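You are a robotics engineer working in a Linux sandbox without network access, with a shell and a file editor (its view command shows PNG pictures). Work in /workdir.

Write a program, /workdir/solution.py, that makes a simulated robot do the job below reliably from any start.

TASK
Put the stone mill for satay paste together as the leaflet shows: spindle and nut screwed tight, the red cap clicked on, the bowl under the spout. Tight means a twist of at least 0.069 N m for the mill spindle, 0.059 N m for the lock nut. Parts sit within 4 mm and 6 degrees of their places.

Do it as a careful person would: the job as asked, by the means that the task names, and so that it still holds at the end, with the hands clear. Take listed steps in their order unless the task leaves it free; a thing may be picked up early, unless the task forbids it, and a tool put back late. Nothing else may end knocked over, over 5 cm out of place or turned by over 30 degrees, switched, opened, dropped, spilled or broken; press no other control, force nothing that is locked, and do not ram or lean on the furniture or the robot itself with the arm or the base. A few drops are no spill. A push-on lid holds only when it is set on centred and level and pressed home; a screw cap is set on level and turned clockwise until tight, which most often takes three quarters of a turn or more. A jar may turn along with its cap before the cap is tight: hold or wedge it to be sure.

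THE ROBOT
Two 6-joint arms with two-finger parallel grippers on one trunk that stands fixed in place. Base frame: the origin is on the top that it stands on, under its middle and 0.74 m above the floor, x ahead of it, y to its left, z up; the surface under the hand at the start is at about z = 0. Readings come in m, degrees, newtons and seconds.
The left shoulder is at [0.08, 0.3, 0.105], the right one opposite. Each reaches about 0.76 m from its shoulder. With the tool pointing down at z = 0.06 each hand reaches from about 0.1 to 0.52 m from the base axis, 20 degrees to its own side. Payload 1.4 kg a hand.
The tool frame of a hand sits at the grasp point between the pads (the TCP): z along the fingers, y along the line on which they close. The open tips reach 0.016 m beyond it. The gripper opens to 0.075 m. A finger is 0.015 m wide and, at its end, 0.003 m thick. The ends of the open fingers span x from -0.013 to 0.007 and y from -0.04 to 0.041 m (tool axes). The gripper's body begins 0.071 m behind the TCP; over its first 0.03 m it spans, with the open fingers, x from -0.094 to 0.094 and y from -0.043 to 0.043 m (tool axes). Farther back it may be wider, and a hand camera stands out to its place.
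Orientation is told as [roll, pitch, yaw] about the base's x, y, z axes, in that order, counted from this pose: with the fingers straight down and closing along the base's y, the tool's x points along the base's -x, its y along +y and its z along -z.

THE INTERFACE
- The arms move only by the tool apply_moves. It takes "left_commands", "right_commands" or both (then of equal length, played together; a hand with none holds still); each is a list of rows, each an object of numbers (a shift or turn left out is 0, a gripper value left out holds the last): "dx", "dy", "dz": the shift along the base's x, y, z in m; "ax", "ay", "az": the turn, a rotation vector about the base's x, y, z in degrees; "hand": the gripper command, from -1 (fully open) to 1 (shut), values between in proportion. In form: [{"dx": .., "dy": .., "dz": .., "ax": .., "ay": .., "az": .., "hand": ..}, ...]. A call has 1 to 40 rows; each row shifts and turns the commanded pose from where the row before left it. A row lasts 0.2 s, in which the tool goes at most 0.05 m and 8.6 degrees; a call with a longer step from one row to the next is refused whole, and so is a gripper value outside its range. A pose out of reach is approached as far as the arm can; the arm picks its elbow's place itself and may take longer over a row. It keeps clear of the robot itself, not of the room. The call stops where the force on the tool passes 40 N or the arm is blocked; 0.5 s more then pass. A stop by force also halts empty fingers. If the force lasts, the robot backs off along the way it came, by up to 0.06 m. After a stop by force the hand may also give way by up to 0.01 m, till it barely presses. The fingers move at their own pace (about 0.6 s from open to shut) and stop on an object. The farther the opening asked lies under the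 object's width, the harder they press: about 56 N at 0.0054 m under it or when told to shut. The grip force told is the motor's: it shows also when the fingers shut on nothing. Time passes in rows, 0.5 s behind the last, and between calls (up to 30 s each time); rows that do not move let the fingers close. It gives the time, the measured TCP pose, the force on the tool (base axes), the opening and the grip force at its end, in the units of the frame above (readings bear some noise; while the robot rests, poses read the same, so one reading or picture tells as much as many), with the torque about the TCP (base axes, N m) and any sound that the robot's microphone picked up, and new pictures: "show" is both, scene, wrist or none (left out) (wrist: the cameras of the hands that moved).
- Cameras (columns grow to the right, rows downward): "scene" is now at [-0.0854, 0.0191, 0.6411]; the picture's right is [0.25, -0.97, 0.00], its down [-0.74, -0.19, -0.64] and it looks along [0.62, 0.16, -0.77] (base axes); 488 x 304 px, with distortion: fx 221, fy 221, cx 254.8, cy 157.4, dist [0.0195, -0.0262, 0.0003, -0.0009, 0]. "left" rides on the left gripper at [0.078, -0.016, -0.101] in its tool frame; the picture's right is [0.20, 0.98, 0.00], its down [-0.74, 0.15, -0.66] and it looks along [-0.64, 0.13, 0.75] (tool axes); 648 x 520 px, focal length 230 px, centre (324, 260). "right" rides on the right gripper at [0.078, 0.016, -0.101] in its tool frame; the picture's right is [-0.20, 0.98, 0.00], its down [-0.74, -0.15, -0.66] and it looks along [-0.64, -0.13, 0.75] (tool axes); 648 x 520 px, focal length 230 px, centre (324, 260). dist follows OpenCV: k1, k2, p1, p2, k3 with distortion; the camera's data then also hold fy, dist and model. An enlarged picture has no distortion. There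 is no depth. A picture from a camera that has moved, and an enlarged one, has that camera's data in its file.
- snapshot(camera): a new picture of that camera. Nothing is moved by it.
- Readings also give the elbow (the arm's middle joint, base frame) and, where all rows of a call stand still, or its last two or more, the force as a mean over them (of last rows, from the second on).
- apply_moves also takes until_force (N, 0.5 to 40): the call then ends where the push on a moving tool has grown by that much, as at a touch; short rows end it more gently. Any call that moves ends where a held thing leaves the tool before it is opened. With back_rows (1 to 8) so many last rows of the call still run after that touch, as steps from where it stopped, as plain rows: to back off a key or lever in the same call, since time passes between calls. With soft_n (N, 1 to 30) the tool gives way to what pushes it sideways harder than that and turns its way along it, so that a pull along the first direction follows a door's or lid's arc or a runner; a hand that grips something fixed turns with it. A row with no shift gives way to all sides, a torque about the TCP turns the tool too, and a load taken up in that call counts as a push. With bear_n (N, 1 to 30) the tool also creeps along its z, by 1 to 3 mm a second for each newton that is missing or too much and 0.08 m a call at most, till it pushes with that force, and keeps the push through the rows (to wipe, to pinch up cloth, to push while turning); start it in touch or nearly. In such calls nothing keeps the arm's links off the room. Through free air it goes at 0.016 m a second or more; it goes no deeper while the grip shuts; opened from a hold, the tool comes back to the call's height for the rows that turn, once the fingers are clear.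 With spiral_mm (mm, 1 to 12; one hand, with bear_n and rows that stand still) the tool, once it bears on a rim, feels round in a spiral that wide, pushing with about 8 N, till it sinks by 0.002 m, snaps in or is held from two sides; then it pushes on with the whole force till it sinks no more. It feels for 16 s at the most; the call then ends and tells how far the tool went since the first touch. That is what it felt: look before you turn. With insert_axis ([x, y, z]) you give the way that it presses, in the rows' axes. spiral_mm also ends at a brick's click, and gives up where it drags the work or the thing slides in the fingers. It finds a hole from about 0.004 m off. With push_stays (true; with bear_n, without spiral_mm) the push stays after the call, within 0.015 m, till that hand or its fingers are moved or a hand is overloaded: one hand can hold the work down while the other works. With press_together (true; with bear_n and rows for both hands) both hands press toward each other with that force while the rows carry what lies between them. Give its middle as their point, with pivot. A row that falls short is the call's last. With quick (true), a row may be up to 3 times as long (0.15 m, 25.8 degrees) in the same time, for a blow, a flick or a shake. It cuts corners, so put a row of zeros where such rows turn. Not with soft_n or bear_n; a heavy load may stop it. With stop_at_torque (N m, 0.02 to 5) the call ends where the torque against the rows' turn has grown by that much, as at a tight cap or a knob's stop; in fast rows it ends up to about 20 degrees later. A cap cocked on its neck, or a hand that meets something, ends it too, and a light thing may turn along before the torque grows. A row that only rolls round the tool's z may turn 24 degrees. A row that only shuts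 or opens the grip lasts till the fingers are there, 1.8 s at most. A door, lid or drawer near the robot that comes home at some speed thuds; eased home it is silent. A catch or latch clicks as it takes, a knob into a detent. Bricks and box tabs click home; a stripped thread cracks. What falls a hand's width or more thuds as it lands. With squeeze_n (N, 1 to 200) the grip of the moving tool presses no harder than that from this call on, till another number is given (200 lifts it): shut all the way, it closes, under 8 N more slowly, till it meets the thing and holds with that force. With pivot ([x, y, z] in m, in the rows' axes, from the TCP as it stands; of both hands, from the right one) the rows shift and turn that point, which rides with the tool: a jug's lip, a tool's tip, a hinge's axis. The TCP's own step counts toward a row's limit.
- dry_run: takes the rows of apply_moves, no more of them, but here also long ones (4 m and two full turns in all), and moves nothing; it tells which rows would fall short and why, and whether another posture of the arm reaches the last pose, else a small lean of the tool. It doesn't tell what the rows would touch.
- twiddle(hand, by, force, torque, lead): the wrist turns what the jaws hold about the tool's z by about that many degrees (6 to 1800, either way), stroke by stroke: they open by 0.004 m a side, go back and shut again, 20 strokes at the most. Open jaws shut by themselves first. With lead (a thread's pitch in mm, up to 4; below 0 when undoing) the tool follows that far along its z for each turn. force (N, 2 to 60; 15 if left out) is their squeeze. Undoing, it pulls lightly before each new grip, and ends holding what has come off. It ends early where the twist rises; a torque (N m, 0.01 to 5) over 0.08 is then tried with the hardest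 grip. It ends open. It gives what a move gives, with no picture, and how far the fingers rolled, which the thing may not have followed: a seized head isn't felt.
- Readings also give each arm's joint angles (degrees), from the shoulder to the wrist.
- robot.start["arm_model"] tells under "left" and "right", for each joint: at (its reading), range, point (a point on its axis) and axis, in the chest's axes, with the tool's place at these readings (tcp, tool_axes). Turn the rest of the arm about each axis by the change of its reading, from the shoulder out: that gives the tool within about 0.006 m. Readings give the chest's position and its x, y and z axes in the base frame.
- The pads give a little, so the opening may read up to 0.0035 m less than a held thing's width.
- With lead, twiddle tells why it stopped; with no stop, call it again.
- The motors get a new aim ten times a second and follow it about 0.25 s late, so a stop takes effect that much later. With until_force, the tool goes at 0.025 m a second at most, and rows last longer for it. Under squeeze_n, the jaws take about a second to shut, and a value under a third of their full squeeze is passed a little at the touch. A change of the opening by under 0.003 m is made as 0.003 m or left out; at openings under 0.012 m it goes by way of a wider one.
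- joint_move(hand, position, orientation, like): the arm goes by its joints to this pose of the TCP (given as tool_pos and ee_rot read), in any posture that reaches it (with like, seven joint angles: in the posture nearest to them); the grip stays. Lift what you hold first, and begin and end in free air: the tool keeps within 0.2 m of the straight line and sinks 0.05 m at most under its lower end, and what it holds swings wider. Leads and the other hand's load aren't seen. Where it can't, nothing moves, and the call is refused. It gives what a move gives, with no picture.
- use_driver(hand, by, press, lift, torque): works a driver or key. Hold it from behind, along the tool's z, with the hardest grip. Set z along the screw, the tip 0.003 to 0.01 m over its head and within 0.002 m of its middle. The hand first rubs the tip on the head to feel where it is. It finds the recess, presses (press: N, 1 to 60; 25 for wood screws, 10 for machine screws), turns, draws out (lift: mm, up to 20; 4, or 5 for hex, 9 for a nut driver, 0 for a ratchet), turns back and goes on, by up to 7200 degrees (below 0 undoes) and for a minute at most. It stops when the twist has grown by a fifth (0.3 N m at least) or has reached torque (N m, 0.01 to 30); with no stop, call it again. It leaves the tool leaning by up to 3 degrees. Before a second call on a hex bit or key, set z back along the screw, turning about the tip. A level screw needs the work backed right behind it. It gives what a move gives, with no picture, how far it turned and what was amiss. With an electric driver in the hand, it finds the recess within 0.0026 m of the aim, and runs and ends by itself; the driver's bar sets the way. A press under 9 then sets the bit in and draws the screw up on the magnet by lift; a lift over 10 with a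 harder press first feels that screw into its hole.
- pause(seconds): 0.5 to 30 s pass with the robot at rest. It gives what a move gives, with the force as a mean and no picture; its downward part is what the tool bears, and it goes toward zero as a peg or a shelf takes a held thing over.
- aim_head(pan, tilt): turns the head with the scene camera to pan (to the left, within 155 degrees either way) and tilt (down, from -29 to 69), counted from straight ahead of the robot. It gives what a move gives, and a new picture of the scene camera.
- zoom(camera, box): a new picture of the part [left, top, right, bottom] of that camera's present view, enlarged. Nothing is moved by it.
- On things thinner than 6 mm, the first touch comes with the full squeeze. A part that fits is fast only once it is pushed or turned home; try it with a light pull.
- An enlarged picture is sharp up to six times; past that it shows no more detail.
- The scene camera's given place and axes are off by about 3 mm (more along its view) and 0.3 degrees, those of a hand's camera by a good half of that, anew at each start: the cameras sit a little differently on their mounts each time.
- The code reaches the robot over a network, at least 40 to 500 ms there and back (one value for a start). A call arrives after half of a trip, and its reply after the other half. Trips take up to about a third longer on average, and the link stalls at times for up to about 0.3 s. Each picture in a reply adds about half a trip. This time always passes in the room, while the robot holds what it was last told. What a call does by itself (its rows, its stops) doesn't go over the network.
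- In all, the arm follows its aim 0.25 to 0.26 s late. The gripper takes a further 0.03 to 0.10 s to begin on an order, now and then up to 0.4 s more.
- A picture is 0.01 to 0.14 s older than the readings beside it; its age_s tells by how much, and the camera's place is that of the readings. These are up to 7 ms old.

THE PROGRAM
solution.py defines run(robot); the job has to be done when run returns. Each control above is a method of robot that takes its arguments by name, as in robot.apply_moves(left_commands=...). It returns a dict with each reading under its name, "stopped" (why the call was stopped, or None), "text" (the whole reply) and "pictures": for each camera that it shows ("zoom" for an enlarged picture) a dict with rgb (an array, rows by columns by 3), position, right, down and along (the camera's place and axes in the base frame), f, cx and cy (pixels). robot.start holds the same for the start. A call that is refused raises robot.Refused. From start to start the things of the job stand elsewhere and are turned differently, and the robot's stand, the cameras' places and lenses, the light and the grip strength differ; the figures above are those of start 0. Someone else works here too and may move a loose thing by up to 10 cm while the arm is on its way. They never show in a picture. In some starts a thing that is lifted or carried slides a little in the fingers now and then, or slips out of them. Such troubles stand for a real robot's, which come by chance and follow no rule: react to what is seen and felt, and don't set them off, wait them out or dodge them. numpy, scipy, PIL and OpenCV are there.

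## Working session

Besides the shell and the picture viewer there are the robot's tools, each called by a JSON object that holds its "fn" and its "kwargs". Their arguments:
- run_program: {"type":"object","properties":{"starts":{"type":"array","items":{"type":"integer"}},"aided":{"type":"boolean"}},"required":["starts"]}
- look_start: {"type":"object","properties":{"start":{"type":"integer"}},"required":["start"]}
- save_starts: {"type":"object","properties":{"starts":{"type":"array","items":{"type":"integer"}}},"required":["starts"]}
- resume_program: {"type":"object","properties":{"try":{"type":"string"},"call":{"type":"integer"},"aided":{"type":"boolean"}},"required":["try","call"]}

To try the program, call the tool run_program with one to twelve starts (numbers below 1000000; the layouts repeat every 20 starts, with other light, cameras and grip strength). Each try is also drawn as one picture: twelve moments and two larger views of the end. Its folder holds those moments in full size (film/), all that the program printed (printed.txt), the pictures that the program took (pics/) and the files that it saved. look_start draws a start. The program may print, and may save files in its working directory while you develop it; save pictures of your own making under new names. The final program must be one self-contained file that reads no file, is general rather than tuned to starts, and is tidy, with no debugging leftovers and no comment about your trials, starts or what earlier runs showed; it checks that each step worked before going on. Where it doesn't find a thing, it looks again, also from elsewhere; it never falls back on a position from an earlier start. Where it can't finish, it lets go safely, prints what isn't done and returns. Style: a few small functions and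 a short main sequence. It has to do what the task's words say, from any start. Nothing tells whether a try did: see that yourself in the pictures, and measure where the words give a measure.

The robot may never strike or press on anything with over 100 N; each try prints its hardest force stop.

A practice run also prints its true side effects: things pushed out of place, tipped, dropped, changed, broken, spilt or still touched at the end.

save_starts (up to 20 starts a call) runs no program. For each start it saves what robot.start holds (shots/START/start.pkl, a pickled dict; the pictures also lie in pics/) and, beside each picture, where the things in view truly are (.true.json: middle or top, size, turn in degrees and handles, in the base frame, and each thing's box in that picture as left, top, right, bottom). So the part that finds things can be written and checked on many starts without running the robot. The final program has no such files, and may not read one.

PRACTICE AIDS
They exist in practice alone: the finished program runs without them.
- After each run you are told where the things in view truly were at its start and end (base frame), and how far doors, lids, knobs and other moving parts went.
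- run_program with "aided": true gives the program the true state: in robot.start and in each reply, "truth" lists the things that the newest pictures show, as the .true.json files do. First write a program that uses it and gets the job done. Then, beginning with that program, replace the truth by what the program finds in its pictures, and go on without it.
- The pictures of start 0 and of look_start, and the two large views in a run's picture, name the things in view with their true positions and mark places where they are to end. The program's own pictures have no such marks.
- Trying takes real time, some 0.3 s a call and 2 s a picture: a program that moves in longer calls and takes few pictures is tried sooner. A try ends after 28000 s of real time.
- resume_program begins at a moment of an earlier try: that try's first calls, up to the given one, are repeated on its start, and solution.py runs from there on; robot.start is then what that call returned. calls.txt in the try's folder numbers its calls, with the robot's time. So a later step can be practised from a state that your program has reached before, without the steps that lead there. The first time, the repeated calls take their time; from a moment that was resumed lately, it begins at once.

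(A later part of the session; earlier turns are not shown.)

```bash
cd /workdir && wc -l src/*.py && cat src/6_skills.py
```

```text
  167 src/1_geometry.py
  237 src/2_vision.py
  155 src/3_models.py
  161 src/4_arm.py
  121 src/5_shop.py
  469 src/6_skills.py
  249 src/7_find.py
   97 src/8_main.py
 1656 total
# ---------------------------------------------------------------- choosing how to hold

SPINS = np.arange(-180, 180, 10) * DEG
LEANS = np.arange(-180, 180, 7.5) * DEG


def grasps(part):
    """Poses of the hand on a part, in its frame."""
    return pose(part.hold, aim(SPINS[:, None], LEANS).reshape(-1, 3, 3)) @ pose(-PINCH)


def hover(part):
    return max(0.05, part.height - part.hold[2] + 0.025)


def spans(part):
    """How wide the fingers open for a part: as a rule, and in a tight spot."""
    return np.minimum(WIDEST, part.width + np.array((0.022, 0.012)))


def reaching(shop, arm, part, hands, ignore=()):
    """For both spans, the cost of bringing the fingers round a part at these poses."""
    return np.array([shop.awkwardness(arm, hands, span, hover(part), ignore) + extra for span, extra in zip(spans(part), (0, 3))])


def rim(part):
    """Points round the foot of a part."""
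    return np.clip(part.width / 2, 9 * MM, 12 * MM) * about(2, SPINS[::3])[:, :, 0]


def burden(shop, arm, part, hands):
    """A cost for poses of the hand in which the heavy stone bends the arm: far out, or with the fingers leaning much."""
    reach = np.linalg.norm((hands - arm.foot)[..., :3, 3], axis=-1)
    return (part is shop.stone) * (20 * (reach - 0.45).clip(0) + 6 * (0.77 + hands[..., 2, 2]).clip(0))


def placing(shop, arm, part, seat, options, out=0.0):
    """The cost of putting a part in a seat, for each of its spins there and each of these grasps."""
    cost = 0
    for stage in seat.stages:
        hands, lift = raised(stage.pose(SPINS), out)[:, None] @ options, (seat.hover() - stage.pose())[2, 3] - out
        foot = put(raised(stage.pose(), out), rim(part)) if seat is part.seat else ()
        cost = np.maximum(cost, shop.awkwardness(arm, hands, part.width + 0.012, lift, [part], foot) + burden(shop, arm, part, hands))
    return cost + (part.keyed and seat is part.seat) * (np.abs(SPINS) + 0.7 * (SPINS != 0))[:, None]


def blindness(arm, part, options):
    """For each grasp, a cost for how much of the part's foot the hand's camera cannot see."""
    points, camera = put(inv(options), rim(part)).reshape(-1, 3), arm.camera.local
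    lost = hidden(points, camera[:3, 3], join(CARRIAGE, fingers(part.width, 2)).triangles) | (unit(put(inv(camera), points))[:, 2] < 0.72)
    return 8 * lost.reshape(len(options), -1).mean(1) ** 3


def staleness(arm, part, hands):
    """A cost for poses of the hand that are like those in which a part has been gripped in vain."""
    return sum(np.exp(4 * (hands[..., :3, :3] * T[:3, :3]).sum((-1, -2)) - 12) for other, T in part.tried if other is arm)


def choose(choices):
    """Of choices that begin with a cost, an arm and a pose of its hand: the cheapest that the robot allows."""
    return next((choice for choice in sorted(choices, key=first)[:60] if choice[0] < np.inf and choice[1].allows(choice[2])), None)


def plan(shop, part, start, seat):
    """The cost, arm and pose of the hand for the best way to take a part from a pose to a seat."""
    options, choices = grasps(part), []
    for arm in shop.arms:
        hands = start @ options
        taking = reaching(shop, arm, part, hands).min(0) + staleness(arm, part, hands) + burden(shop, arm, part, hands)
        free = np.isfinite(taking)
        if free.any():
            costs = taking[free] + blindness(arm, part, options[free]) + placing(shop, arm, part, seat, options[free]).min(0)
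            choices += zip(costs, repeat(arm), hands[free])
    return choose(choices) or (np.inf, None, None)


def rests(shop, part):
    """Seats on free spots of the board: upright, and for a turned part also lying in various directions."""
    spots = np.mgrid[-300:301:20, -130:131:20, 9:10].reshape(3, -1).T
    disc = np.mgrid[-1:1:13j, -1:1:13j, 0:1].reshape(3, -1).T
    disc = disc[np.linalg.norm(disc, axis=1) <= 1] * (0.1 if part is shop.crank else 0.045 + part.width / 2) + (0, 0, 3 * MM)
    places = put(shop.board.pose(), spots * MM)
    crowded = (shop.clearances(shop.arms[0], places[:, None] + disc, np.zeros(len(disc)), [part]) < 2 * MM).sum(0)
    seats, radius = [], np.abs(part.shape.points[:, 1]).max() / MM
    for arm in shop.arms:
        spot = spots[np.argmin(crowded + np.linalg.norm(places - (0.3, arm.side * 0.12, 0), axis=1))]
        if part.height < 2.1 * part.width or part.keyed:
            seats.append(Seat(shop.board, spot, 4, 15))
        if part.height > part.width / 2 and not part.keyed:
            turns = about(2, SPINS[::3]) @ about(1, 90 * DEG)
            seats += [Seat(shop.board, spot + (0, 0, radius) - turn @ part.hold / MM, 4, 15, turn=turn) for turn in turns]
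    return seats


def route(shop, part):
    """Where to take a part: to its seat or, where no one grasp serves for both ends, to a rest first."""
    def by_way_of(rest):
        there = plan(shop, part, part.pose(), rest)[0]
        return there + 2 + min(20, plan(shop, part, rest.pose(), part.seat)[0]) if np.isfinite(there) else there

    direct = plan(shop, part, part.pose(), part.seat)[0]
    return min([(direct, part.seat), *[(by_way_of(rest), rest) for rest in rests(shop, part) if direct > 8]], key=first)[1]


def sweep(shop, arm, part, hand):
    """The longest clockwise run of poses round a part's axis, from a pose of the hand on it, that the arm makes with ease."""
    hands = part.pose() @ pose(turn=about(2, np.arange(150, -151, -7.5) * DEG)) @ inv(part.pose()) @ hand
    cost = shop.awkwardness(arm, hands, part.width + 0.012, 0.02, [part])
    easy = cost < cost.min() + 0.6
    runs = np.cumsum(~easy)
    return hands[easy & (runs == np.bincount(runs[easy], minlength=1).argmax())], cost.min()


# ---------------------------------------------------------------- looking

def corners(*bodies):
    return np.concatenate([put(body.pose(), body.shape.points[::7]) for body in bodies])


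def balance(shop, view):
    """Note how the board's wood looks to a camera."""
    T, points = shop.board.pose(), np.mgrid[-0.38:0.38:40j, -0.15:0.15:16j, BOARD_TOP:1:1j].reshape(3, -1).T
    tints = view.tints(T, points[~hidden(put(T, points), view.camera.pose()[:3, 3], np.concatenate(shop.screens(view, shop.board)))])
    view.camera.wood = np.median(tints, 0) if len(tints) > 20 else shop.head.wood


def off_colour(view, part, tints):
    """A penalty for colours that are not the part's."""
    misses = [(((tints - view.camera.wood - tint) / ((0.3, 0.05, 0.06) + 0.2 * np.abs(tint))) ** 2).sum(-1) for tint in np.atleast_2d(TINTS[part.name])]
    return 0.07 * np.log1p(np.min(misses, 0) ** 2 / 2)


def stain(view, part, T, screens):
    """The penalty for the colour that a view shows where a part would be."""
    tints = view.tints(T, skin(part.shape, view.eye(T), [put(inv(T), screen) for screen in screens]))
    return off_colour(view, part, tints.mean(0)) if len(tints) > 5 else 1.0


def calibrate(shop, arm):
    """Learn where the fingers are for the camera, and the joints' offsets, from a few looks at the mill."""
    middle = shop.mill.pose()[:3, 3]
    toward = np.arctan2(*(middle - arm.foot[:3, 3])[1::-1])
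    for turn, lean, back, height in ((0, 40, 0.12, 0.13), (35, 25, 0.08, 0.09), (-35, 30, 0.06, 0.09)):
        heading = toward + turn * DEG
        arm.travel(arm.bend(pose(middle + (-back * np.cos(heading), -back * np.sin(heading), height), aim(heading, lean * DEG))))
        balance(shop, bearings(shop, arm))
        shop.measure(shop.picture(arm.camera, put(arm.hand.pose(), [(0, -0.05, 0.02), (0, 0.05, -0.03)])), arm.hand)
    arm.travel(arm.rest)


def bearings(shop, arm):
    """Pin a hand's camera down by a wide look at the mill and the board."""
    view = shop.picture(arm.camera)
    for body in (shop.mill, shop.board):
        shop.measure(view, body)
    return view


def track(shop, view, body, spread, frame=None):
    """Measure a body; where it does not show, allow that it has moved by the spread, and measure again."""
    if shop.measure(view, body):
        return True
    doubt = shop.belief.doubt.copy()
    shop.belief.loosen(body, spread, frame)
    if not shop.measure(view, body, 0.5):
        shop.belief.doubt = doubt
        return False
    return True


def stir(shop, spin=2):
    """Allow that a touch has turned the stone or the crank, or has tipped the crank over the stone's edge."""
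    shop.belief.loosen(shop.mill, (0.4, 0.4, 0, 0, 0, 0.2))
    for part in (shop.stone, shop.crank):
        if part.fitted():
            shop.belief.loosen(part, (0.2, 0.2, 0, 0, 0, spin))
    if shop.crank.fitted():
        shop.belief.loosen(shop.crank, (0, 0, 0, 0.4, 1 if shop.nut.fitted() else 3, 0), shop.crank.pose() @ pose((25.8 * MM, 0, 0)))


def by_holes(shop, view, T, least):
    """The stone's pose, turned so that its two unlike holes lie where the view shows them."""
    screens = [put(T, shop.stone.shape.triangles), *shop.screens(view, shop.stone)]
    doubt = np.diag((0.4, 0.4, 0.2, 0.1, 0.1, 4) * UNITS) ** 2
    fits = [fit(view, HOLES, turned, turned, doubt, screens) for turned in T @ pose(turn=about(2, np.arange(0, 360, 5) * DEG))]
    weight, best = max((((f.score - 0.3) * f.count, f) for f in fits), key=first)
    say('HOLES', view.camera.name, '%.2f' % best.score, best.count, '%.0f' % (gap(T, best.pose)[5] / DEG))
    return best.pose if weight > least else T


def inspect(shop, camera, part):
    """Look at the stone and the crank on the spindle, and tell whether a part shows where it was put, in its own colours."""
    turning = [other for other in (shop.stone, shop.crank) if other.fitted()]
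    view = shop.picture(camera, corners(part, *turning))
    stir(shop, 2)
    shop.measure(view, shop.mill)
    if turning == [shop.stone] and shop.measure(view, shop.stone):
        shop.belief.fix(shop.stone, shop.spindle, by_holes(shop, view, shop.stone.pose(), 10), (0.4, 0.4, 0.4, 0.5, 0.5, 3))
    seen = {other: track(shop, view, other, (0, 0, 0, 0, 0, 25)) for other in turning}
    if part in seen or part is shop.mill:
        return seen.get(part)
    return shop.measure(view, part, 0.48 + stain(view, part, part.pose(), shop.screens(view, part)))


def watch(shop, arm, part, seat):
    """See how a held part sits in the fingers and over a seat, through the hand's camera and the head's."""
    if not holds(arm, part):
        raise Trouble("it slipped out of the fingers")
    pinch, grasp = arm.hand.pose() @ pose(PINCH), part.local
    shop.belief.loosen(part, (1, 0.1, 1, 0.1, 2, 0.1), pinch)
    shop.belief.loosen(part, (0, 0, 0, 0, 0, 2 * part.keyed), part.pose() @ pose(part.hold))
    points = np.r_[corners(part), put(seat.pose(0, seat.entry), np.r_[np.eye(3), -np.eye(3)] * 0.02)]
    bearings(shop, arm)
    near, far = shop.picture(arm.camera, points), shop.picture(shop.head, points)
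    seen = any(track(shop, near, part, spread, pinch) for spread in ((6, 0, 6, 0, 15, 0), (12, 0, 12, 8, 25, 8)))
    shop.measure(far, shop.mill)
    if seat.host is shop.crank and not (shop.measure(near, shop.crank) | track(shop, far, shop.crank, (0, 0, 0, 0, 2, 15))):
        raise Trouble("the crank is not where it was")
    for view in (near, far) if seat.host not in (shop.crank, shop.board) else ():
        shop.measure(view, seat.host)
    if not shop.measure(far, part) | seen and seat.host is not shop.board:
        raise Trouble("it does not show in the fingers")
    if np.linalg.norm(gap(grasp, part.local)[3:]) > 20 * DEG:
        raise Trouble("it has turned in the fingers")


# ---------------------------------------------------------------- handling

def holds(arm, part):
    return abs(arm.opening - part.width + 1.5 * MM) < 3.5 * MM


def approach(shop, arm, part, grasp):
    """Bring the open fingers round a part, looking at it on the way."""
    expected = part.pose() @ grasp
    arm.open(spans(part)[reaching(shop, arm, part, expected[None]).argmin()])
    arm.travel(arm.bend(backed(expected, hover(part))))
    bearings(shop, arm)
    if part.fitted():
        stir(shop, 1)
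    for height, must_show in ((0.4 * hover(part), True), (0, True), (0, False)):
        seen = shop.measure(shop.picture(arm.camera, corners(part)), part)
        goal = part.pose() @ grasp
        if must_show and not seen or (np.abs(gap(expected, goal) / UNITS) > 12).any():
            raise Trouble("it does not lie as it did")
        arm.settle(arm.bend(backed(goal, height)) if height else goal, 2 * MM if height else 0.9 * MM)


def grab(arm, part, squeeze):
    arm.shut(squeeze)
    if not holds(arm, part):
        raise Trouble("the fingers missed it")


def draw(arm, part, seat):
    """Draw a held part back out of a seat."""
    arm.settle(pose(seat.outward() * (seat.entry - seat.out(part) + 0.008)) @ arm.hand.pose(), 3 * MM)


def unseat(shop, arm, part):
    if shop.due(part) and part.seat.miss(part.pose()) < 10 * MM:
        draw(arm, part, part.seat)


def take(shop, arm, part, grasp):
    """Pick a part up. The fingers centre it and square it between them."""
    approach(shop, arm, part, grasp)
    grab(arm, part, part.squeeze)
    T = inv(arm.hand.pose()) @ part.pose()
    up = unit(T[:3, 2] * (1, 0, 1))
    side = unit(np.cross(up, T[:3, 0]))
    T = pose(put(T, part.hold) * (1, 0, 1), np.c_[np.cross(side, up), side, up]) @ pose(-part.hold)
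    shop.belief.fix(part, arm.hand, arm.hand.pose() @ T, (0.7, 0.25, 0.7, 0.4, 1.5, 0.4), arm.hand.pose() @ pose(PINCH))
    arm.held, arm.source = part, arm.hand.pose()
    unseat(shop, arm, part)
    arm.settle(raised(arm.hand.pose(), hover(part)), 8 * MM)


def put_back(shop, arm, part):
    """Return a held part to where it was taken from, by feel."""
    arm.relax()
    unseat(shop, arm, part)
    arm.follow(arm.solve(arm.bend(raised(arm.hand.pose(), 0.03))), 0.012)
    arm.travel(arm.bend(raised(arm.source, hover(part) + 0.03)))
    arm.follow(arm.solve(raised(arm.source, hover(part))), 0.012)
    arm.lower(arm.source)


def best_spin(shop, arm, part, seat):
    cost = placing(shop, arm, part, seat, inv(part.local)[None], 4 * MM)[:, 0]
    if not np.isfinite(cost.min()):
        raise Trouble("it lies badly in the fingers")
    return SPINS[cost.argmin()]


def feed(arm, part, seat, spin, aside):
    """Feed a held part into a seat, till it stalls with the command some way ahead or is down to the stop."""
    out, push = seat.out(part), 0
    for _ in range(50):
        step = 3 * MM if out > seat.entry - 19 * MM or push > 8 * MM else np.clip(0.6 * out, 4 * MM, 12 * MM)
        goal = seat.pose(spin, max(out - step, seat.stop - 1.5 * MM))
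        if arm.follow(arm.solve(pose(aside) @ goal @ inv(part.local)), 3 * MM)["stopped"]:
            break
        before, out, push = out, seat.out(part), -arm.pressure() @ seat.outward()
        say('feed', out / MM, -arm.pressure() @ seat.outward() / MM, gap(pose(aside) @ seat.pose(spin, out), part.pose()) / UNITS)
        if out < seat.stop or push > (12 if before - out < 1 * MM else 22) * MM:
            break


def caught(shop, arm, part):
    """Give a held part a first stroke on its thread, and tell by a light pull whether the thread has taken it."""
    path = arm.solve(sweep(shop, arm, part, arm.hand.pose())[0])
    arm.follow(path[np.abs(path - arm.q).sum(1).argmin()::-1])
    arm.follow(path, stop_at_torque=0.12)
    arm.relax()
    before = part.seat.out(part)
    arm.follow(arm.solve(raised(arm.hand.pose(), 16 * MM)), 5 * MM)
    say('pull', before / MM, part.seat.out(part) / MM)
    return part.seat.out(part) < before + 7 * MM


def insert(shop, arm, part, seat, spin):
    """Line a held part up over a seat and feed it in. Where it sticks, draw it back and try again a little aside."""
    def over(height):
        return pose(aside + (0, 0, height)) @ seat.pose(spin, seat.entry) @ inv(part.local)

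    for attempt in range(8):
        aside = about(2, 2.4 * attempt)[:, 0] * 0.8 * MM * np.sqrt(max(0, attempt - 1))
        watch(shop, arm, part, seat)
        arm.settle(over(0.012), 1 * MM)
        for height in (0.007, 0.002):
            watch(shop, arm, part, seat)
            for rest in (0.0025, 0):
                arm.follow(arm.solve(over(height + rest)))
                say('down', gap(over(height + rest), arm.hand.pose()) / UNITS)
        truth(shop, part)
        arm.tare()
        feed(arm, part, seat, spin, aside)
        stir(shop, 3 * (seat.host is shop.crank))
        watch(shop, arm, part, seat)
        truth(shop, part)
        if "snap" in arm.heard or seat.out(part) < seat.home and (seat is not part.seat or not part.screwed or caught(shop, arm, part)):
            return
        say('STUCK', part.name, seat.out(part) / MM)
        arm.relax()
        draw(arm, part, seat)
        stir(shop, 3 * (seat.host is shop.crank))
        spin = seat.spin(part) if part.screwed else spin
    raise Trouble("it does not go in")


def withdraw(shop, arm, part):
    """Let go of a part, and see that it has stayed where it was put."""
    arm.lift_off(hover(part))
    stir(shop, 2)
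    bearings(shop, arm)
    seen = inspect(shop, arm.camera, part)
    arm.travel(arm.rest)
    if not inspect(shop, shop.head, part) | seen:
        raise Trouble("it is not where it was left")
    for other in shop.parts:
        if other is part or other.keyed and other.fitted(): truth(shop, other)


def click(arm, cap):
    """Press the held cap down on its pin, and tell whether it has snapped on."""
    while "snap" not in arm.heard and -arm.pressure()[2] < 0.09 and np.linalg.norm((cap.pose() - cap.seat.pose())[:3, 3]) < 9 * MM:
        reply = arm.follow([arm.solve(cap.seat.pose(cap.seat.spin(cap), cap.seat.out(cap) - 6 * MM) @ inv(cap.local))] * 3, 3 * MM)
        say('press', cap.seat.out(cap) / MM, arm.pressure() / MM, reply.get("heard"), gap(cap.seat.pose(cap.seat.spin(cap)), cap.pose()) / UNITS)
        if reply["stopped"]:
            break
    return "snap" in arm.heard


def set_down(shop, arm, part, seat):
    """Carry a held part to a seat, and leave it there."""
    spin = best_spin(shop, arm, part, seat)
    arm.travel(seat.hover(spin) @ inv(part.local))
    for stage in seat.stages:
        insert(shop, arm, part, stage, spin)
    if seat is shop.cap.seat:
        part.fast = click(arm, part)
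    out = seat.out(part) if part.screwed else 0
    shop.belief.fix(part, seat.host, seat.pose(seat.spin(part), out), (seat.play, seat.play, 2, 1.5, 1.5, 2 * part.keyed))
    withdraw(shop, arm, part)


def carry(shop, part):
    """Take a part to its seat."""
    for _ in range(3):
        seat = route(shop, part)
        cost, arm, hand = plan(shop, part, part.pose(), seat)
        if not arm:
            raise Trouble("there is no way to hold it")
        say('PLAN', part.name, arm.name, 'cost %.1f' % cost, 'lean %.0f' % (np.arccos(-hand[:3, 2] @ part.pose()[:3, 2]) / DEG), arm.solve(hand) / DEG, 'seat' if seat is part.seat else 'REST')
        part.tried.append((arm, hand))
        take(shop, arm, part, inv(part.pose()) @ hand)
        set_down(shop, arm, part, seat)
        if seat is part.seat:
            return
    raise Trouble("there is no way to get it to its seat")


def tighten(shop, part):
    """Turn a part down its thread, stroke by stroke, till the twist has stopped two strokes running."""
    pinch, choices = put(part.pose(), part.hold), []
    for arm in shop.arms:
        heading = np.arctan2(*(pinch - arm.foot[:3, 3])[1::-1])
        choices += [(*sweep(shop, arm, part, pose(pinch, aim(heading, lean * DEG)) @ pose(-PINCH)), arm) for lean in range(25, 75, 5)]
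    hands, _, arm = max(choices, key=lambda choice: len(choice[0]) - 6 * choice[1])
    stroke, stops = inv(part.pose()) @ hands, 0
    say('TIGHTEN', arm.name, len(hands), 'lean %.0f' % (np.arccos(-hands[0, 2, 2]) / DEG))
    approach(shop, arm, part, stroke[0])
    for count in range(1, 60):
        grab(arm, part, part.squeeze)
        stops = stops + 1 if "torque" in str(arm.follow(arm.solve(part.pose() @ stroke[1:]), stop_at_torque=0.12)["stopped"]) else 0
        if stops == 2:
            break
        arm.relax()
        arm.open(part.width + 0.012)
        part.nudge(np.eye(6)[2] * (stops == 0) * -PITCH * len(stroke) / 48)
        path = arm.solve(part.pose() @ stroke)
        arm.follow(path[np.abs(path - arm.q).sum(1).argmin()::-1])
        if count % 5 == 0:
            shop.belief.loosen(part, (0, 0, 1, 0, 0, 0))
            bearings(shop, arm)
            shop.measure(shop.picture(arm.camera, corners(part)), part)
            truth(shop, part)
        arm.settle(part.pose() @ stroke[0], 1.5 * MM)
    shop.belief.loosen(part, (0, 0, 1, 0, 0, 0))
    withdraw(shop, arm, part)
    if stops < 2 or abs(part.seat.out(part)) > 2.5 * MM:
        raise Trouble("it is not tight")
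    shop.belief.fix(part, part.seat.host, part.seat.pose(), (0.15, 0.15, 0.2, 0.15, 0.15, 0))
    part.fast = True


def swing(shop, part, handle):
    """Turn the stone or the crank on the spindle, by a handle, toward the spout: as far as one grasp gets it."""
    seat, spin = part.seat, part.seat.spin(part)
    spins = np.linspace(spin, 0, 2 + int(abs(spin) / (7.5 * DEG)))
    options, choices = grasps(handle), []
    hands = seat.pose(spins)[:, None] @ inv(part.pose()) @ handle.pose() @ options
    for arm in shop.arms:
        worst = np.maximum.accumulate(reaching(shop, arm, handle, hands, [part]).min(0))
        cost = worst + 2 * np.abs(spins)[:, None] + (spins != 0)[:, None]
        end, best = np.unravel_index(np.argmin(cost), cost.shape)
        choices.append((cost.min(), arm, end, options[best]))
    _, arm, end, grasp = min(choices, key=lambda choice: choice[0])
    say('SWING', part.name, arm.name, spin / DEG, spins[end] / DEG)
    approach(shop, arm, handle, grasp)
    grab(arm, handle, 20)
    turns = seat.pose(np.linspace(seat.spin(part), spins[end], end + 2)) @ inv(seat.pose(seat.spin(part)))
    hands = turns @ arm.hand.pose()
    arm.follow(arm.solve(hands), 0.01)
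    arm.settle(hands[-1], 1 * MM)
    part.local = inv(seat.host.pose()) @ turns[-1] @ part.pose()
    stir(shop, 2)
    withdraw(shop, arm, handle)


def align(shop, part, handle, within):
    for _ in range(6):
        if abs(part.seat.spin(part)) < within:
            return
        swing(shop, part, handle)
    raise Trouble("it does not stay turned toward the spout")
```

```bash
cd /workdir && cat src/3_models.py src/4_arm.py
```

```text
# ---------------------------------------------------------------- the kit and the robot

def ring(inner, outer, height, edge):
    return lathe([(inner, height / 2), (inner, height), (outer - edge, height), (outer, height - edge), (outer, edge),
                  (outer - edge, 0), (inner, 0), (inner, height / 2)])


# The mill's origin is the top middle of the lower stone, the board's the middle of its underside; x runs along the spout.
MILL = join(lathe([(0, 0), (46.9, 0), (46.9, -19.7), (72.9, -19.7), (72.9, -8.9), (83, -8.9), (83, -24), (0, -24)], step=12),
            hole(3.9, 0.01), slab(-49, 49, -49, 49, -76, -24, step=8), slab(-90, 180, -85, 85, -89.6, -76, 10.6, step=8),
            *[slab(83, 108.8, y, y + 7.3, -26.6, -8.9, step=7) for y in (-15.1, 7.8)],
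            *[slab(89.7, 130.8, y, y + 9.6, -76, -71.8, step=8) for y in (-29.2, 19.6)])
BOARD = join(slab(-410, 410, -170, 170, 0, 9, step=12), slab(-385.5, -195.5, 82, 118, 9, 27, step=6),
             *[slab(x - 6, x + 6, -120, -80, 9, 16, step=8) for x in (-200, -135)],
             *[slab(x - 4, x + 4, -132, -88, 9, 16, step=8) for x in (235, 302)])
HOLES = join(hole(5.1, 33, 38), hole(6.5, 33, -37))
BOARD_TOP, MILL_TOP, PITCH = 9 * MM, 99 * MM, 1.25 * MM


class Seat:
    """A place on a host that takes a part. Counted outward from it: where the way in begins, how far a part must get, and where it stops."""

    def __init__(self, host, place, entry, home, stop=-20, way=(0, 0, 1), turn=np.eye(3), gate=None, play=0.5):
        self.host, self.place, self.entry, self.home, self.stop = host, np.multiply(place, MM), entry * MM, home * MM, stop * MM
        self.way, self.turn, self.play, self.stages = np.array(way, float), turn, play, [gate, self] if gate else [self]

    def pose(self, spin=0.0, out=0.0):
        """A part's pose in the seat, or some way out of it."""
        return self.host.pose() @ pose(self.place + out * self.way, self.turn @ about(2, spin))

    def hover(self, spin=0.0, height=0.025):
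        """A part's pose above the way in."""
        return raised(self.stages[0].pose(spin, self.stages[0].entry), height)

    def way_in(self, count):
        return np.linspace(self.hover(0, 0), self.pose(), count)

    def miss(self, poses):
        """How far poses of a part lie from the way in."""
        return np.linalg.norm(poses[..., None, :3, 3] - self.way_in(50)[:, :3, 3], axis=-1).min(-1) + (poses[..., 2, 2] < 0.95)

    def outward(self):
        return self.host.pose()[:3, :3] @ self.way

    def out(self, part):
        return (part.pose() - self.pose())[:3, 3] @ self.outward()

    def spin(self, part):
        return np.arctan2(*(inv(self.pose()) @ part.pose())[1::-1, 0])


# Colours as they compare with the board's: the logarithms of brightness, red over green and blue over green.
# The spindle mirrors what it stands on, wood or stone.
TINTS = {"spindle": [(-0.25, -0.06, 0.06), (-0.25, -0.13, 0.24)], "brass ring": (-0.4, 0.09, -0.6), "upper stone": (-0.2, -0.13, 0.18),
         "crank arm": (-0.4, 0.13, 0.1), "drive peg": (-0.3, 0.08, -0.22), "white washer": (0.35, -0.14, 0.2), "lock nut": (0, -0.15, 0.2),
         "crank grip": (-0.3, 0.1, -0.23), "red cap": (-0.4, 0.52, 0.12), "feed hopper": (-0.8, 0.5, -0.2), "bowl": (-0.25, -0.13, 0.35)}


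class Part(Body):
    """A part to be fitted, with the point and width to grip it by. Its origin is the middle of its underside, its z its axis."""

    def __init__(self, name, shape, hold, width, seat, squeeze=40, keyed=False, screwed=False):
        super().__init__(name, shape)
        self.hold, self.width, self.seat, self.squeeze = np.multiply(hold, MM), width * MM, seat, squeeze
        self.height, self.keyed, self.screwed = shape.points[:, 2].max(), keyed, screwed
        self.fast, self.tried = False, []

    def middle(self):
        return put(self.pose(), middle(self.shape))

    def fitted(self):
        return self.parent is self.seat.host


def kit(mill):
    """The parts, in the leaflet's order."""
    spindle = Part("spindle", lathe([(0, 92), (3.1, 92), (3.6, 91.3), (3.6, 76), (5.2, 76), (6, 75.2), (6, 10.5), (5.5, 10), (3.7, 10),
                                     (3.7, 1), (3, 0), (0, 0)], step=3), (0, 0, 40), 12, Seat(mill, (0, 0, -10), 10, 11.5), screwed=True)
    brass = Part("brass ring", ring(6.5, 13, 5, 0.7), (0, 0, 5.2), 26, Seat(spindle, (0, 0, 10), 82, 8))
    stone = Part("upper stone", join(lathe([(0, 49), (25.8, 49), (25.8, 33), (47, 33), (47, 0), (0, 0)], step=7), hole(6.6, 49), HOLES),
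                 (0, 0, 42), 51.6, Seat(spindle, (0, 0, 10.5), 81.5, 4), 200, True)
    crank = Part("crank arm", join(slab(-16, 106, -14, 14, 0, 12, 10), hole(6.5, 12), hole(4.4, 12, 38),
                                   lathe([(0, 69), (3, 69), (4, 68), (4, 12)], 90, 3, 24)), (90, 0, 40), 8, Seat(spindle, (0, 0, 59.5), 32.5, 7), 200, True)
    peg = Part("drive peg", lathe([(0, 53), (6.9, 53), (7.9, 51.9), (7.9, 40), (3.9, 40), (3.9, 1.9), (2.6, 0), (0, 0)]),
               (0, 0, 46), 16, Seat(stone, (38, 0, 21), 12, 4, gate=Seat(crank, (38, 0, -1), 13, 6, 2)))
    washer = Part("white washer", ring(6.5, 12.5, 4, 0.5), (0, 0, 5.2), 25, Seat(spindle, (0, 0, 71.5), 20.5, 2.8))
    nut = Part("lock nut", lathe([(4.2, 7), (4.2, 14), (12.9, 14), (13.5, 13.4), (13.5, 5.6), (12.9, 5), (8.5, 5), (8.5, 0.5), (8, 0), (4.2, 0), (4.2, 7)]),
               (0, 0, 9), 27, Seat(spindle, (0, 0, 76), 16, 11.5), 20, screwed=True)
    grip = Part("crank grip", lathe([(4.35, 24), (4.35, 48), (9.4, 48), (10.4, 47), (12.1, 26.4), (12.1, 21.6), (10.4, 1), (9.4, 0), (4.35, 0), (4.35, 24)]),
                (0, 0, 24), 24, Seat(crank, (90, 0, 12), 57, 6))
    cap = Part("red cap", lathe([(0, 14), (6, 13.4), (9, 11.5), (9, 0.4), (8.6, 0), (4, 0), (4, 8), (0, 8)]), (0, 0, 7), 18, Seat(crank, (90, 0, 61), 8, 6))
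    hopper = Part("feed hopper", lathe([(4, 30), (17.8, 60), (18.8, 52), (8.3, 31.8), (8.3, 12), (5.7, 12), (5.7, 1.8), (4.7, 0), (3.5, 0), (3.5, 20)]),
                  (0, 0, 54), 37, Seat(stone, (-37, 0, 21), 12, 4), 15)
    bowl = Part("bowl", lathe([(0, 7), (20, 10), (25.5, 32), (28, 32), (25.8, 15.5), (24.3, 11.9), (18.6, 5), (18.6, 0), (0, 0)], step=4),
                (0, 0, 27), 56, Seat(mill, (122, 0, -76.3), 24, 2, 0.5, (1, 0, 0), play=2.5))
    return [spindle, brass, stone, crank, peg, washer, nut, grip, cap, hopper, bowl]


DOWN = np.diag([-1.0, 1.0, -1.0])
SHOULDER, UPPER_ARM, FOREARM, WRIST_LINK = np.array([0.02, 0, 0.1049]), 0.264, 0.2523, 0.074
LIMITS = np.array([[-140, -28, 30, -11.8, -88, -118], [140, 165, 160, 164, 88, 118]]) * DEG
# In the tool's frame: where the wrist's axes meet, and the point of the pads that pinches.
WRIST, PINCH = np.array([-44, 0, -166.3]) * MM, np.array([4, 0, 12.3]) * MM
WIDEST = 75 * MM
# Cuts through a finger from its tip up: z, x of its back, y of its inner and outer face. Its front is at x = 7.
FINGER = np.array([(16.2, -3.3, 0, 2.7), (7.8, -11.9, 0, 4.3), (-10.9, -28.8, 0.85, 7.5), (-52.7, -66.2, 3.45, 25.1), (-58, -66, 4, 25.5)])
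CARRIAGE, LIMB = slab(-80, -25, -55, 55, -100, -51), slab(-30, 270, -30, 30, -32, 32, step=30)
# Balls that cover the gripper's body and the left hand's camera: x, y, z, radius.
BALLS = np.array([(x, y, -78, 24) for x in (-70, -42, -14) for y in (-38, 0, 38)] + [(-76, y, -68, 20) for y in (-36, 0, 36)]
                 + [(-44, 0, z, 34) for z in (-115, -145, -175)] + [(86, -17, -110, 21), (55, -12, -135, 14), (20, -6, -150, 14)]) * MM


def fingers(opening, margin=0.0):
    half, front = opening / MM / 2, 7 + margin
    rings = np.array([[(front, half + near, z), (front, half + far, z), (back, half + far, z), (back, half + near, z)]
                      for z, back, near, far in FINGER + margin * np.array([1, -1, 0, 1])])
    rings = np.r_[[0 * rings[0] + rings[0].mean(0)], rings, [0 * rings[-1] + rings[-1].mean(0)]]
    return join(loft(rings, 3), loft(rings[:, ::-1] * (1, -1, 1), 3))


def finger_balls(opening):
    balls = []
    for z in (14.7, 10, 4, -3, -11, -21, -33, -47):
        back, near, far = (np.interp(-z, -FINGER[:, 0], column) for column in FINGER.T[1:])
        radius = (far - near) / 2
        balls += [(x, side * (opening / MM / 2 + near + radius), z, radius) for x in np.linspace(back + radius, 7 - radius, 4) for side in (1, -1)]
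    return np.array(balls) * MM


def aim(heading, lean):
    """The tool's orientation with level jaws, the fingers leaning from straight down toward the heading."""
    return about(2, heading) @ about(1, -np.asarray(lean)) @ DOWN


def joints(T):
    """Joint angles for tool poses over the arm's foot: swing, upper arm, elbow, wrist pitch, wrist yaw, roll."""
    x, y, z = np.moveaxis(put(T, WRIST), -1, 0)
    R = about(2, -np.arctan2(y, x)) @ T[..., :3, :3]
    pitch = np.arctan2(R[..., 0, 2], -R[..., 2, 2])
    R = about(1, pitch) @ R
    out, up = np.hypot(x, y) - SHOULDER[0] - WRIST_LINK * np.sin(pitch), z - SHOULDER[2] + WRIST_LINK * np.cos(pitch)
    elbow = np.arccos(np.clip((UPPER_ARM ** 2 + FOREARM ** 2 - out ** 2 - up ** 2) / (2 * UPPER_ARM * FOREARM), -1, 1))
    lift = np.arctan2(up, out) + np.arctan2(FOREARM * np.sin(elbow), UPPER_ARM - FOREARM * np.cos(elbow))
    return np.stack([np.arctan2(y, x), lift, elbow, pitch - lift - elbow + np.pi, np.arcsin(R[..., 1, 2].clip(-1, 1)),
                     np.arctan2(R[..., 0, 1], -R[..., 0, 0])], -1)


def links(q):
    """The frames of the six joints, and the tool's pose, over the arm's foot."""
    q = np.moveaxis(q, -1, 0)
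    steps = [pose(turn=about(2, q[0])), pose(SHOULDER, about(1, -q[1])), pose((UPPER_ARM, 0, 0), about(1, np.pi - q[2])),
             pose((FOREARM, 0, 0), about(1, -q[3])), pose((0, 0, -WRIST_LINK), about(0, q[4])), pose(turn=DOWN @ about(2, q[5])), pose(-WRIST)]
    return list(accumulate(steps, np.matmul))


# ---------------------------------------------------------------- an arm

def rows_through(poses, shift, turn):
    """Command rows that lead through poses, each with at most this shift and turn."""
    rows = []
    for A, B in zip(poses, poses[1:]):
        step = (gap(A, B).reshape(2, 3) @ A[:3, :3].T) / [[1], [DEG]]
        count = int(max(np.linalg.norm(step, axis=1) / (shift, turn))) + 1
        rows += [dict(zip(("dx", "dy", "dz", "ax", "ay", "az"), (step.ravel() / count).tolist()))] * count
    return rows


class Arm(Body):
    """One arm with its hand and camera. Its own unknowns are the offsets of its joints."""

    def __init__(self, shop, name):
        super().__init__(name)
        self.shop, self.offsets, self.q = shop, np.zeros(6), None
        self.held, self.source, self.heard, self.pinching = None, None, "", False
        start, belief = shop.robot.start, shop.belief
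        self.foot = pose((*start["arm_model"][name]["point"][0][:2], 0))
        self.side = np.sign(self.foot[1, 3])
        self.rest = pose((0.40, self.side * 0.33, 0.40), aim(self.side * 5 * DEG, 75 * DEG))
        belief.fix(self, belief.fix(Body(), None, self.foot, (5, 5, 3, 0.2, 0.2, 0.4)), self.foot, [2] * 6)
        self.hand = belief.fix(Body("fingers"), self, self.pose(), (1.5, 1.5, 1.5, 0.5, 0.5, 1))
        self.read(start)
        self.tare()
        self.camera = belief.fix(Body(name), self.hand, camera_pose(start["pictures"][name]), (1.8, 1.8, 1.8, 0.2, 0.2, 0.2))

    def screws(self):
        frames = self.parent.pose() @ links(self.q + self.offsets)[:6]
        axes = frames[range(6), :3, (2, 1, 1, 1, 0, 2)]
        return np.c_[np.cross(frames[:, :3, 3], axes), axes].T * (1, -1, -1, -1, 1, 1) * DEG / UNITS

    def nudge(self, step):
        self.offsets += step * DEG / UNITS
        self.local = links(self.q + self.offsets)[-1]

    def read(self, reply):
        turn = Rotation.from_euler("xyz", reply[self.name + "_ee_rot"], degrees=True).as_matrix()
        q = joints(inv(self.foot) @ pose(reply[self.name + "_tool_pos"], turn @ DOWN))
        way = 0 if self.q is None else min(1, np.linalg.norm(q - self.q))
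        self.q, self.opening = q, reply[self.name + "_opening"]
        self.nudge(np.zeros(6))
        self.shop.belief.loosen(self.hand, np.repeat([1, 0.25], 3) * (0.2 + 1.1 * np.sqrt(way)))
        self.hand.shape = fingers(self.opening)

    def solve(self, T):
        """The joint readings at which the hand is at these poses."""
        return joints(inv(self.parent.pose()) @ T @ inv(self.hand.local)) - self.offsets

    def balls(self, q, opening, load=None):
        """Centres and radii of balls that cover the arm, and what it holds, at these joint readings."""
        frames = [self.parent.pose() @ frame for frame in links(q + self.offsets)]
        hand = np.r_[finger_balls(opening), BALLS * (1, self.side, 1, 1)]
        if load:
            points = put(load.local, load.shape.points[::1 + len(load.shape.points) // 60])
            hand = np.r_[hand, np.c_[points, np.full(len(points), 2 * MM)]]
        forearm = np.linspace((0, 0, 0), (FOREARM, 0, 0), 5)
        centres = np.concatenate([put(frames[-1] @ self.hand.local, hand[:, :3]), put(frames[2], forearm)], -2)
        return centres, np.r_[hand[:, 3], [0.05] * 5]

    def strain(self, q):
        """A cost for postures near the joints' limits, stretched or with a twisted wrist; infinite beyond the limits or the table's side."""
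        slack = np.minimum(q - LIMITS[0], LIMITS[1] - q) / DEG
        cost = ((1 - slack / 14).clip(0) ** 2 + 8 * (1 - slack / 7).clip(0) ** 2).sum(-1)
        cost += 0.15 * (q[..., 4:] ** 2).sum(-1) + ((q[..., 2] / DEG - 130) / 30).clip(0) ** 2
        return np.where((slack.min(-1) > 1) & (q[..., 0] * self.side < 60 * DEG), cost, np.inf)

    def bend(self, T):
        """The pose that pinches at the same point, leant and turned no more than the arm needs to reach it."""
        lean, turn = np.mgrid[-45:46:5, -30:31:5].reshape(2, -1) * DEG
        poses = pose(put(T, PINCH), about(2, turn) @ T[:3, :3] @ about(1, lean)) @ pose(-PINCH)
        return poses[np.argmin(self.strain(self.solve(poses)).clip(1.2, 99) + 0.3 * np.hypot(lean, 2 * turn))]

    def command(self, rows, **options):
        reply = self.shop.robot.apply_moves(**{self.name + "_commands": rows}, **options)
        self.read(reply)
        self.heard += reply.get("heard") or ""
        return reply

    def follow(self, path, pace=0.03, **options):
        """Move through a path of joint readings, by at most the pace in each row."""
        poses = links(np.vstack([self.q, path]))[-1]
        rows = rows_through(poses, pace, 8)
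        self.sent = pose(self.sent[:3, 3] + poses[-1, :3, 3] - poses[0, :3, 3], poses[-1, :3, :3] @ poses[0, :3, :3].T @ self.sent[:3, :3])
        for start in range(0, len(rows), 40):
            reply = self.command(rows[start:start + 40], **options)
            if reply["stopped"]:
                self.tare()
                break
        return reply

    def allows(self, T):
        """Whether the robot's own check lets the hand come down to a pose."""
        poses = links(np.vstack([np.linspace(self.q, self.solve(raised(T, 0.04)), 12), self.solve(raised(T, -3 * MM))]))[-1]
        return "short" not in self.shop.robot.dry_run(**{self.name + "_commands": rows_through(poses, 1, 90)})["text"]

    def tare(self):
        """Take the hand to be free of pressure as it stands."""
        self.sent = links(self.q)[-1]

    def pressure(self):
        """How far the command has run ahead of the hand."""
        return (self.sent - links(self.q)[-1])[:3, 3]

    def relax(self):
        self.follow(2 * self.q - joints(self.sent))

    def settle(self, T, within=0.7 * MM, pace=0.012):
        """Go straight to a pose, and correct what the soft joints leave."""
        for gain in (1, 0.8, 0.7, 0.6, 0.6, 0.6, 0.5):
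            if self.follow([self.q + gain * (self.solve(T) - self.q)] * 3, pace)["stopped"]:
                raise Trouble("the arm met something")
            miss = gap(self.hand.pose(), T)
            if np.linalg.norm(miss[:3]) < within and np.linalg.norm(miss[3:]) < within * 1.2 * DEG / MM:
                break
        if np.linalg.norm(miss[:3]) > within + 5 * MM:
            raise Trouble("the arm does not get there")

    def travel(self, T):
        """Go to a far pose by the joints, in a bow that keeps clear of everything."""
        goal, share = self.solve(T), np.linspace(0, 1, 21)[1:, None]
        if (np.abs(goal - goal.clip(*LIMITS)) > 2 * DEG).any():
            raise Trouble("the place is out of reach")
        bows = np.r_[[np.zeros(6)], self.shop.random.normal((0, 14, -4, 0, 0, 0), (12, 14, 16, 14, 10, 8), (70, 6)) * DEG]
        paths = self.q + (goal - self.q) * (3 - 2 * share) * share ** 2 + bows[:, None] * np.sin(np.pi * share).clip(0) ** 1.2
        paths = paths.clip(np.min([LIMITS[0] + 3 * DEG, goal, self.q], 0), np.max([LIMITS[1] - 3 * DEG, goal, self.q], 0))
        gaps = self.shop.clearances(self, *self.balls(paths, self.opening, self.held))
        cost = ((1 - gaps / 0.035).clip(0) ** 3).sum((0, 2)) + 50 * (gaps.min(0) < 0).sum(1) + np.linalg.norm(bows, axis=1)
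        cost += 0.3 * self.strain(paths).clip(0, 3).sum(1) + (paths[..., 2] - 140 * DEG).clip(0).sum(1) * 3
        if self.follow(paths[np.argmin(cost)], 0.04)["stopped"]:
            raise Trouble("the arm was stopped on its way")

    def lower(self, T):
        """Go straight down toward a pose, till something bears the hand."""
        self.tare()
        for _ in range(60):
            height = max(0, self.hand.pose()[2, 3] - T[2, 3] - 6 * MM)
            if self.follow(self.solve(raised(T, height)), 3 * MM)["stopped"] or not height or self.pressure()[2] < -12 * MM:
                break

    def open(self, opening):
        self.pinching = False
        self.command([{"hand": float(np.clip(1 - 2 * opening / WIDEST, -1, 1))}])

    def shut(self, squeeze):
        self.tare()
        self.heard, self.pinching = "", True
        self.command([{"hand": 1.0}], squeeze_n=squeeze)

    def lift_off(self, height):
        """Let go, and lift the fingers straight up."""
        if self.pinching:
            self.relax()
            for opening in self.opening + np.array((-1.5, 1.5, 13.5)) * MM:
                self.open(max(opening, 12.5 * MM))
        self.held = None
        self.follow([self.solve(self.bend(T)) for T in raised(self.hand.pose(), np.linspace(0, height, 6)[1:])], 0.012)
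```

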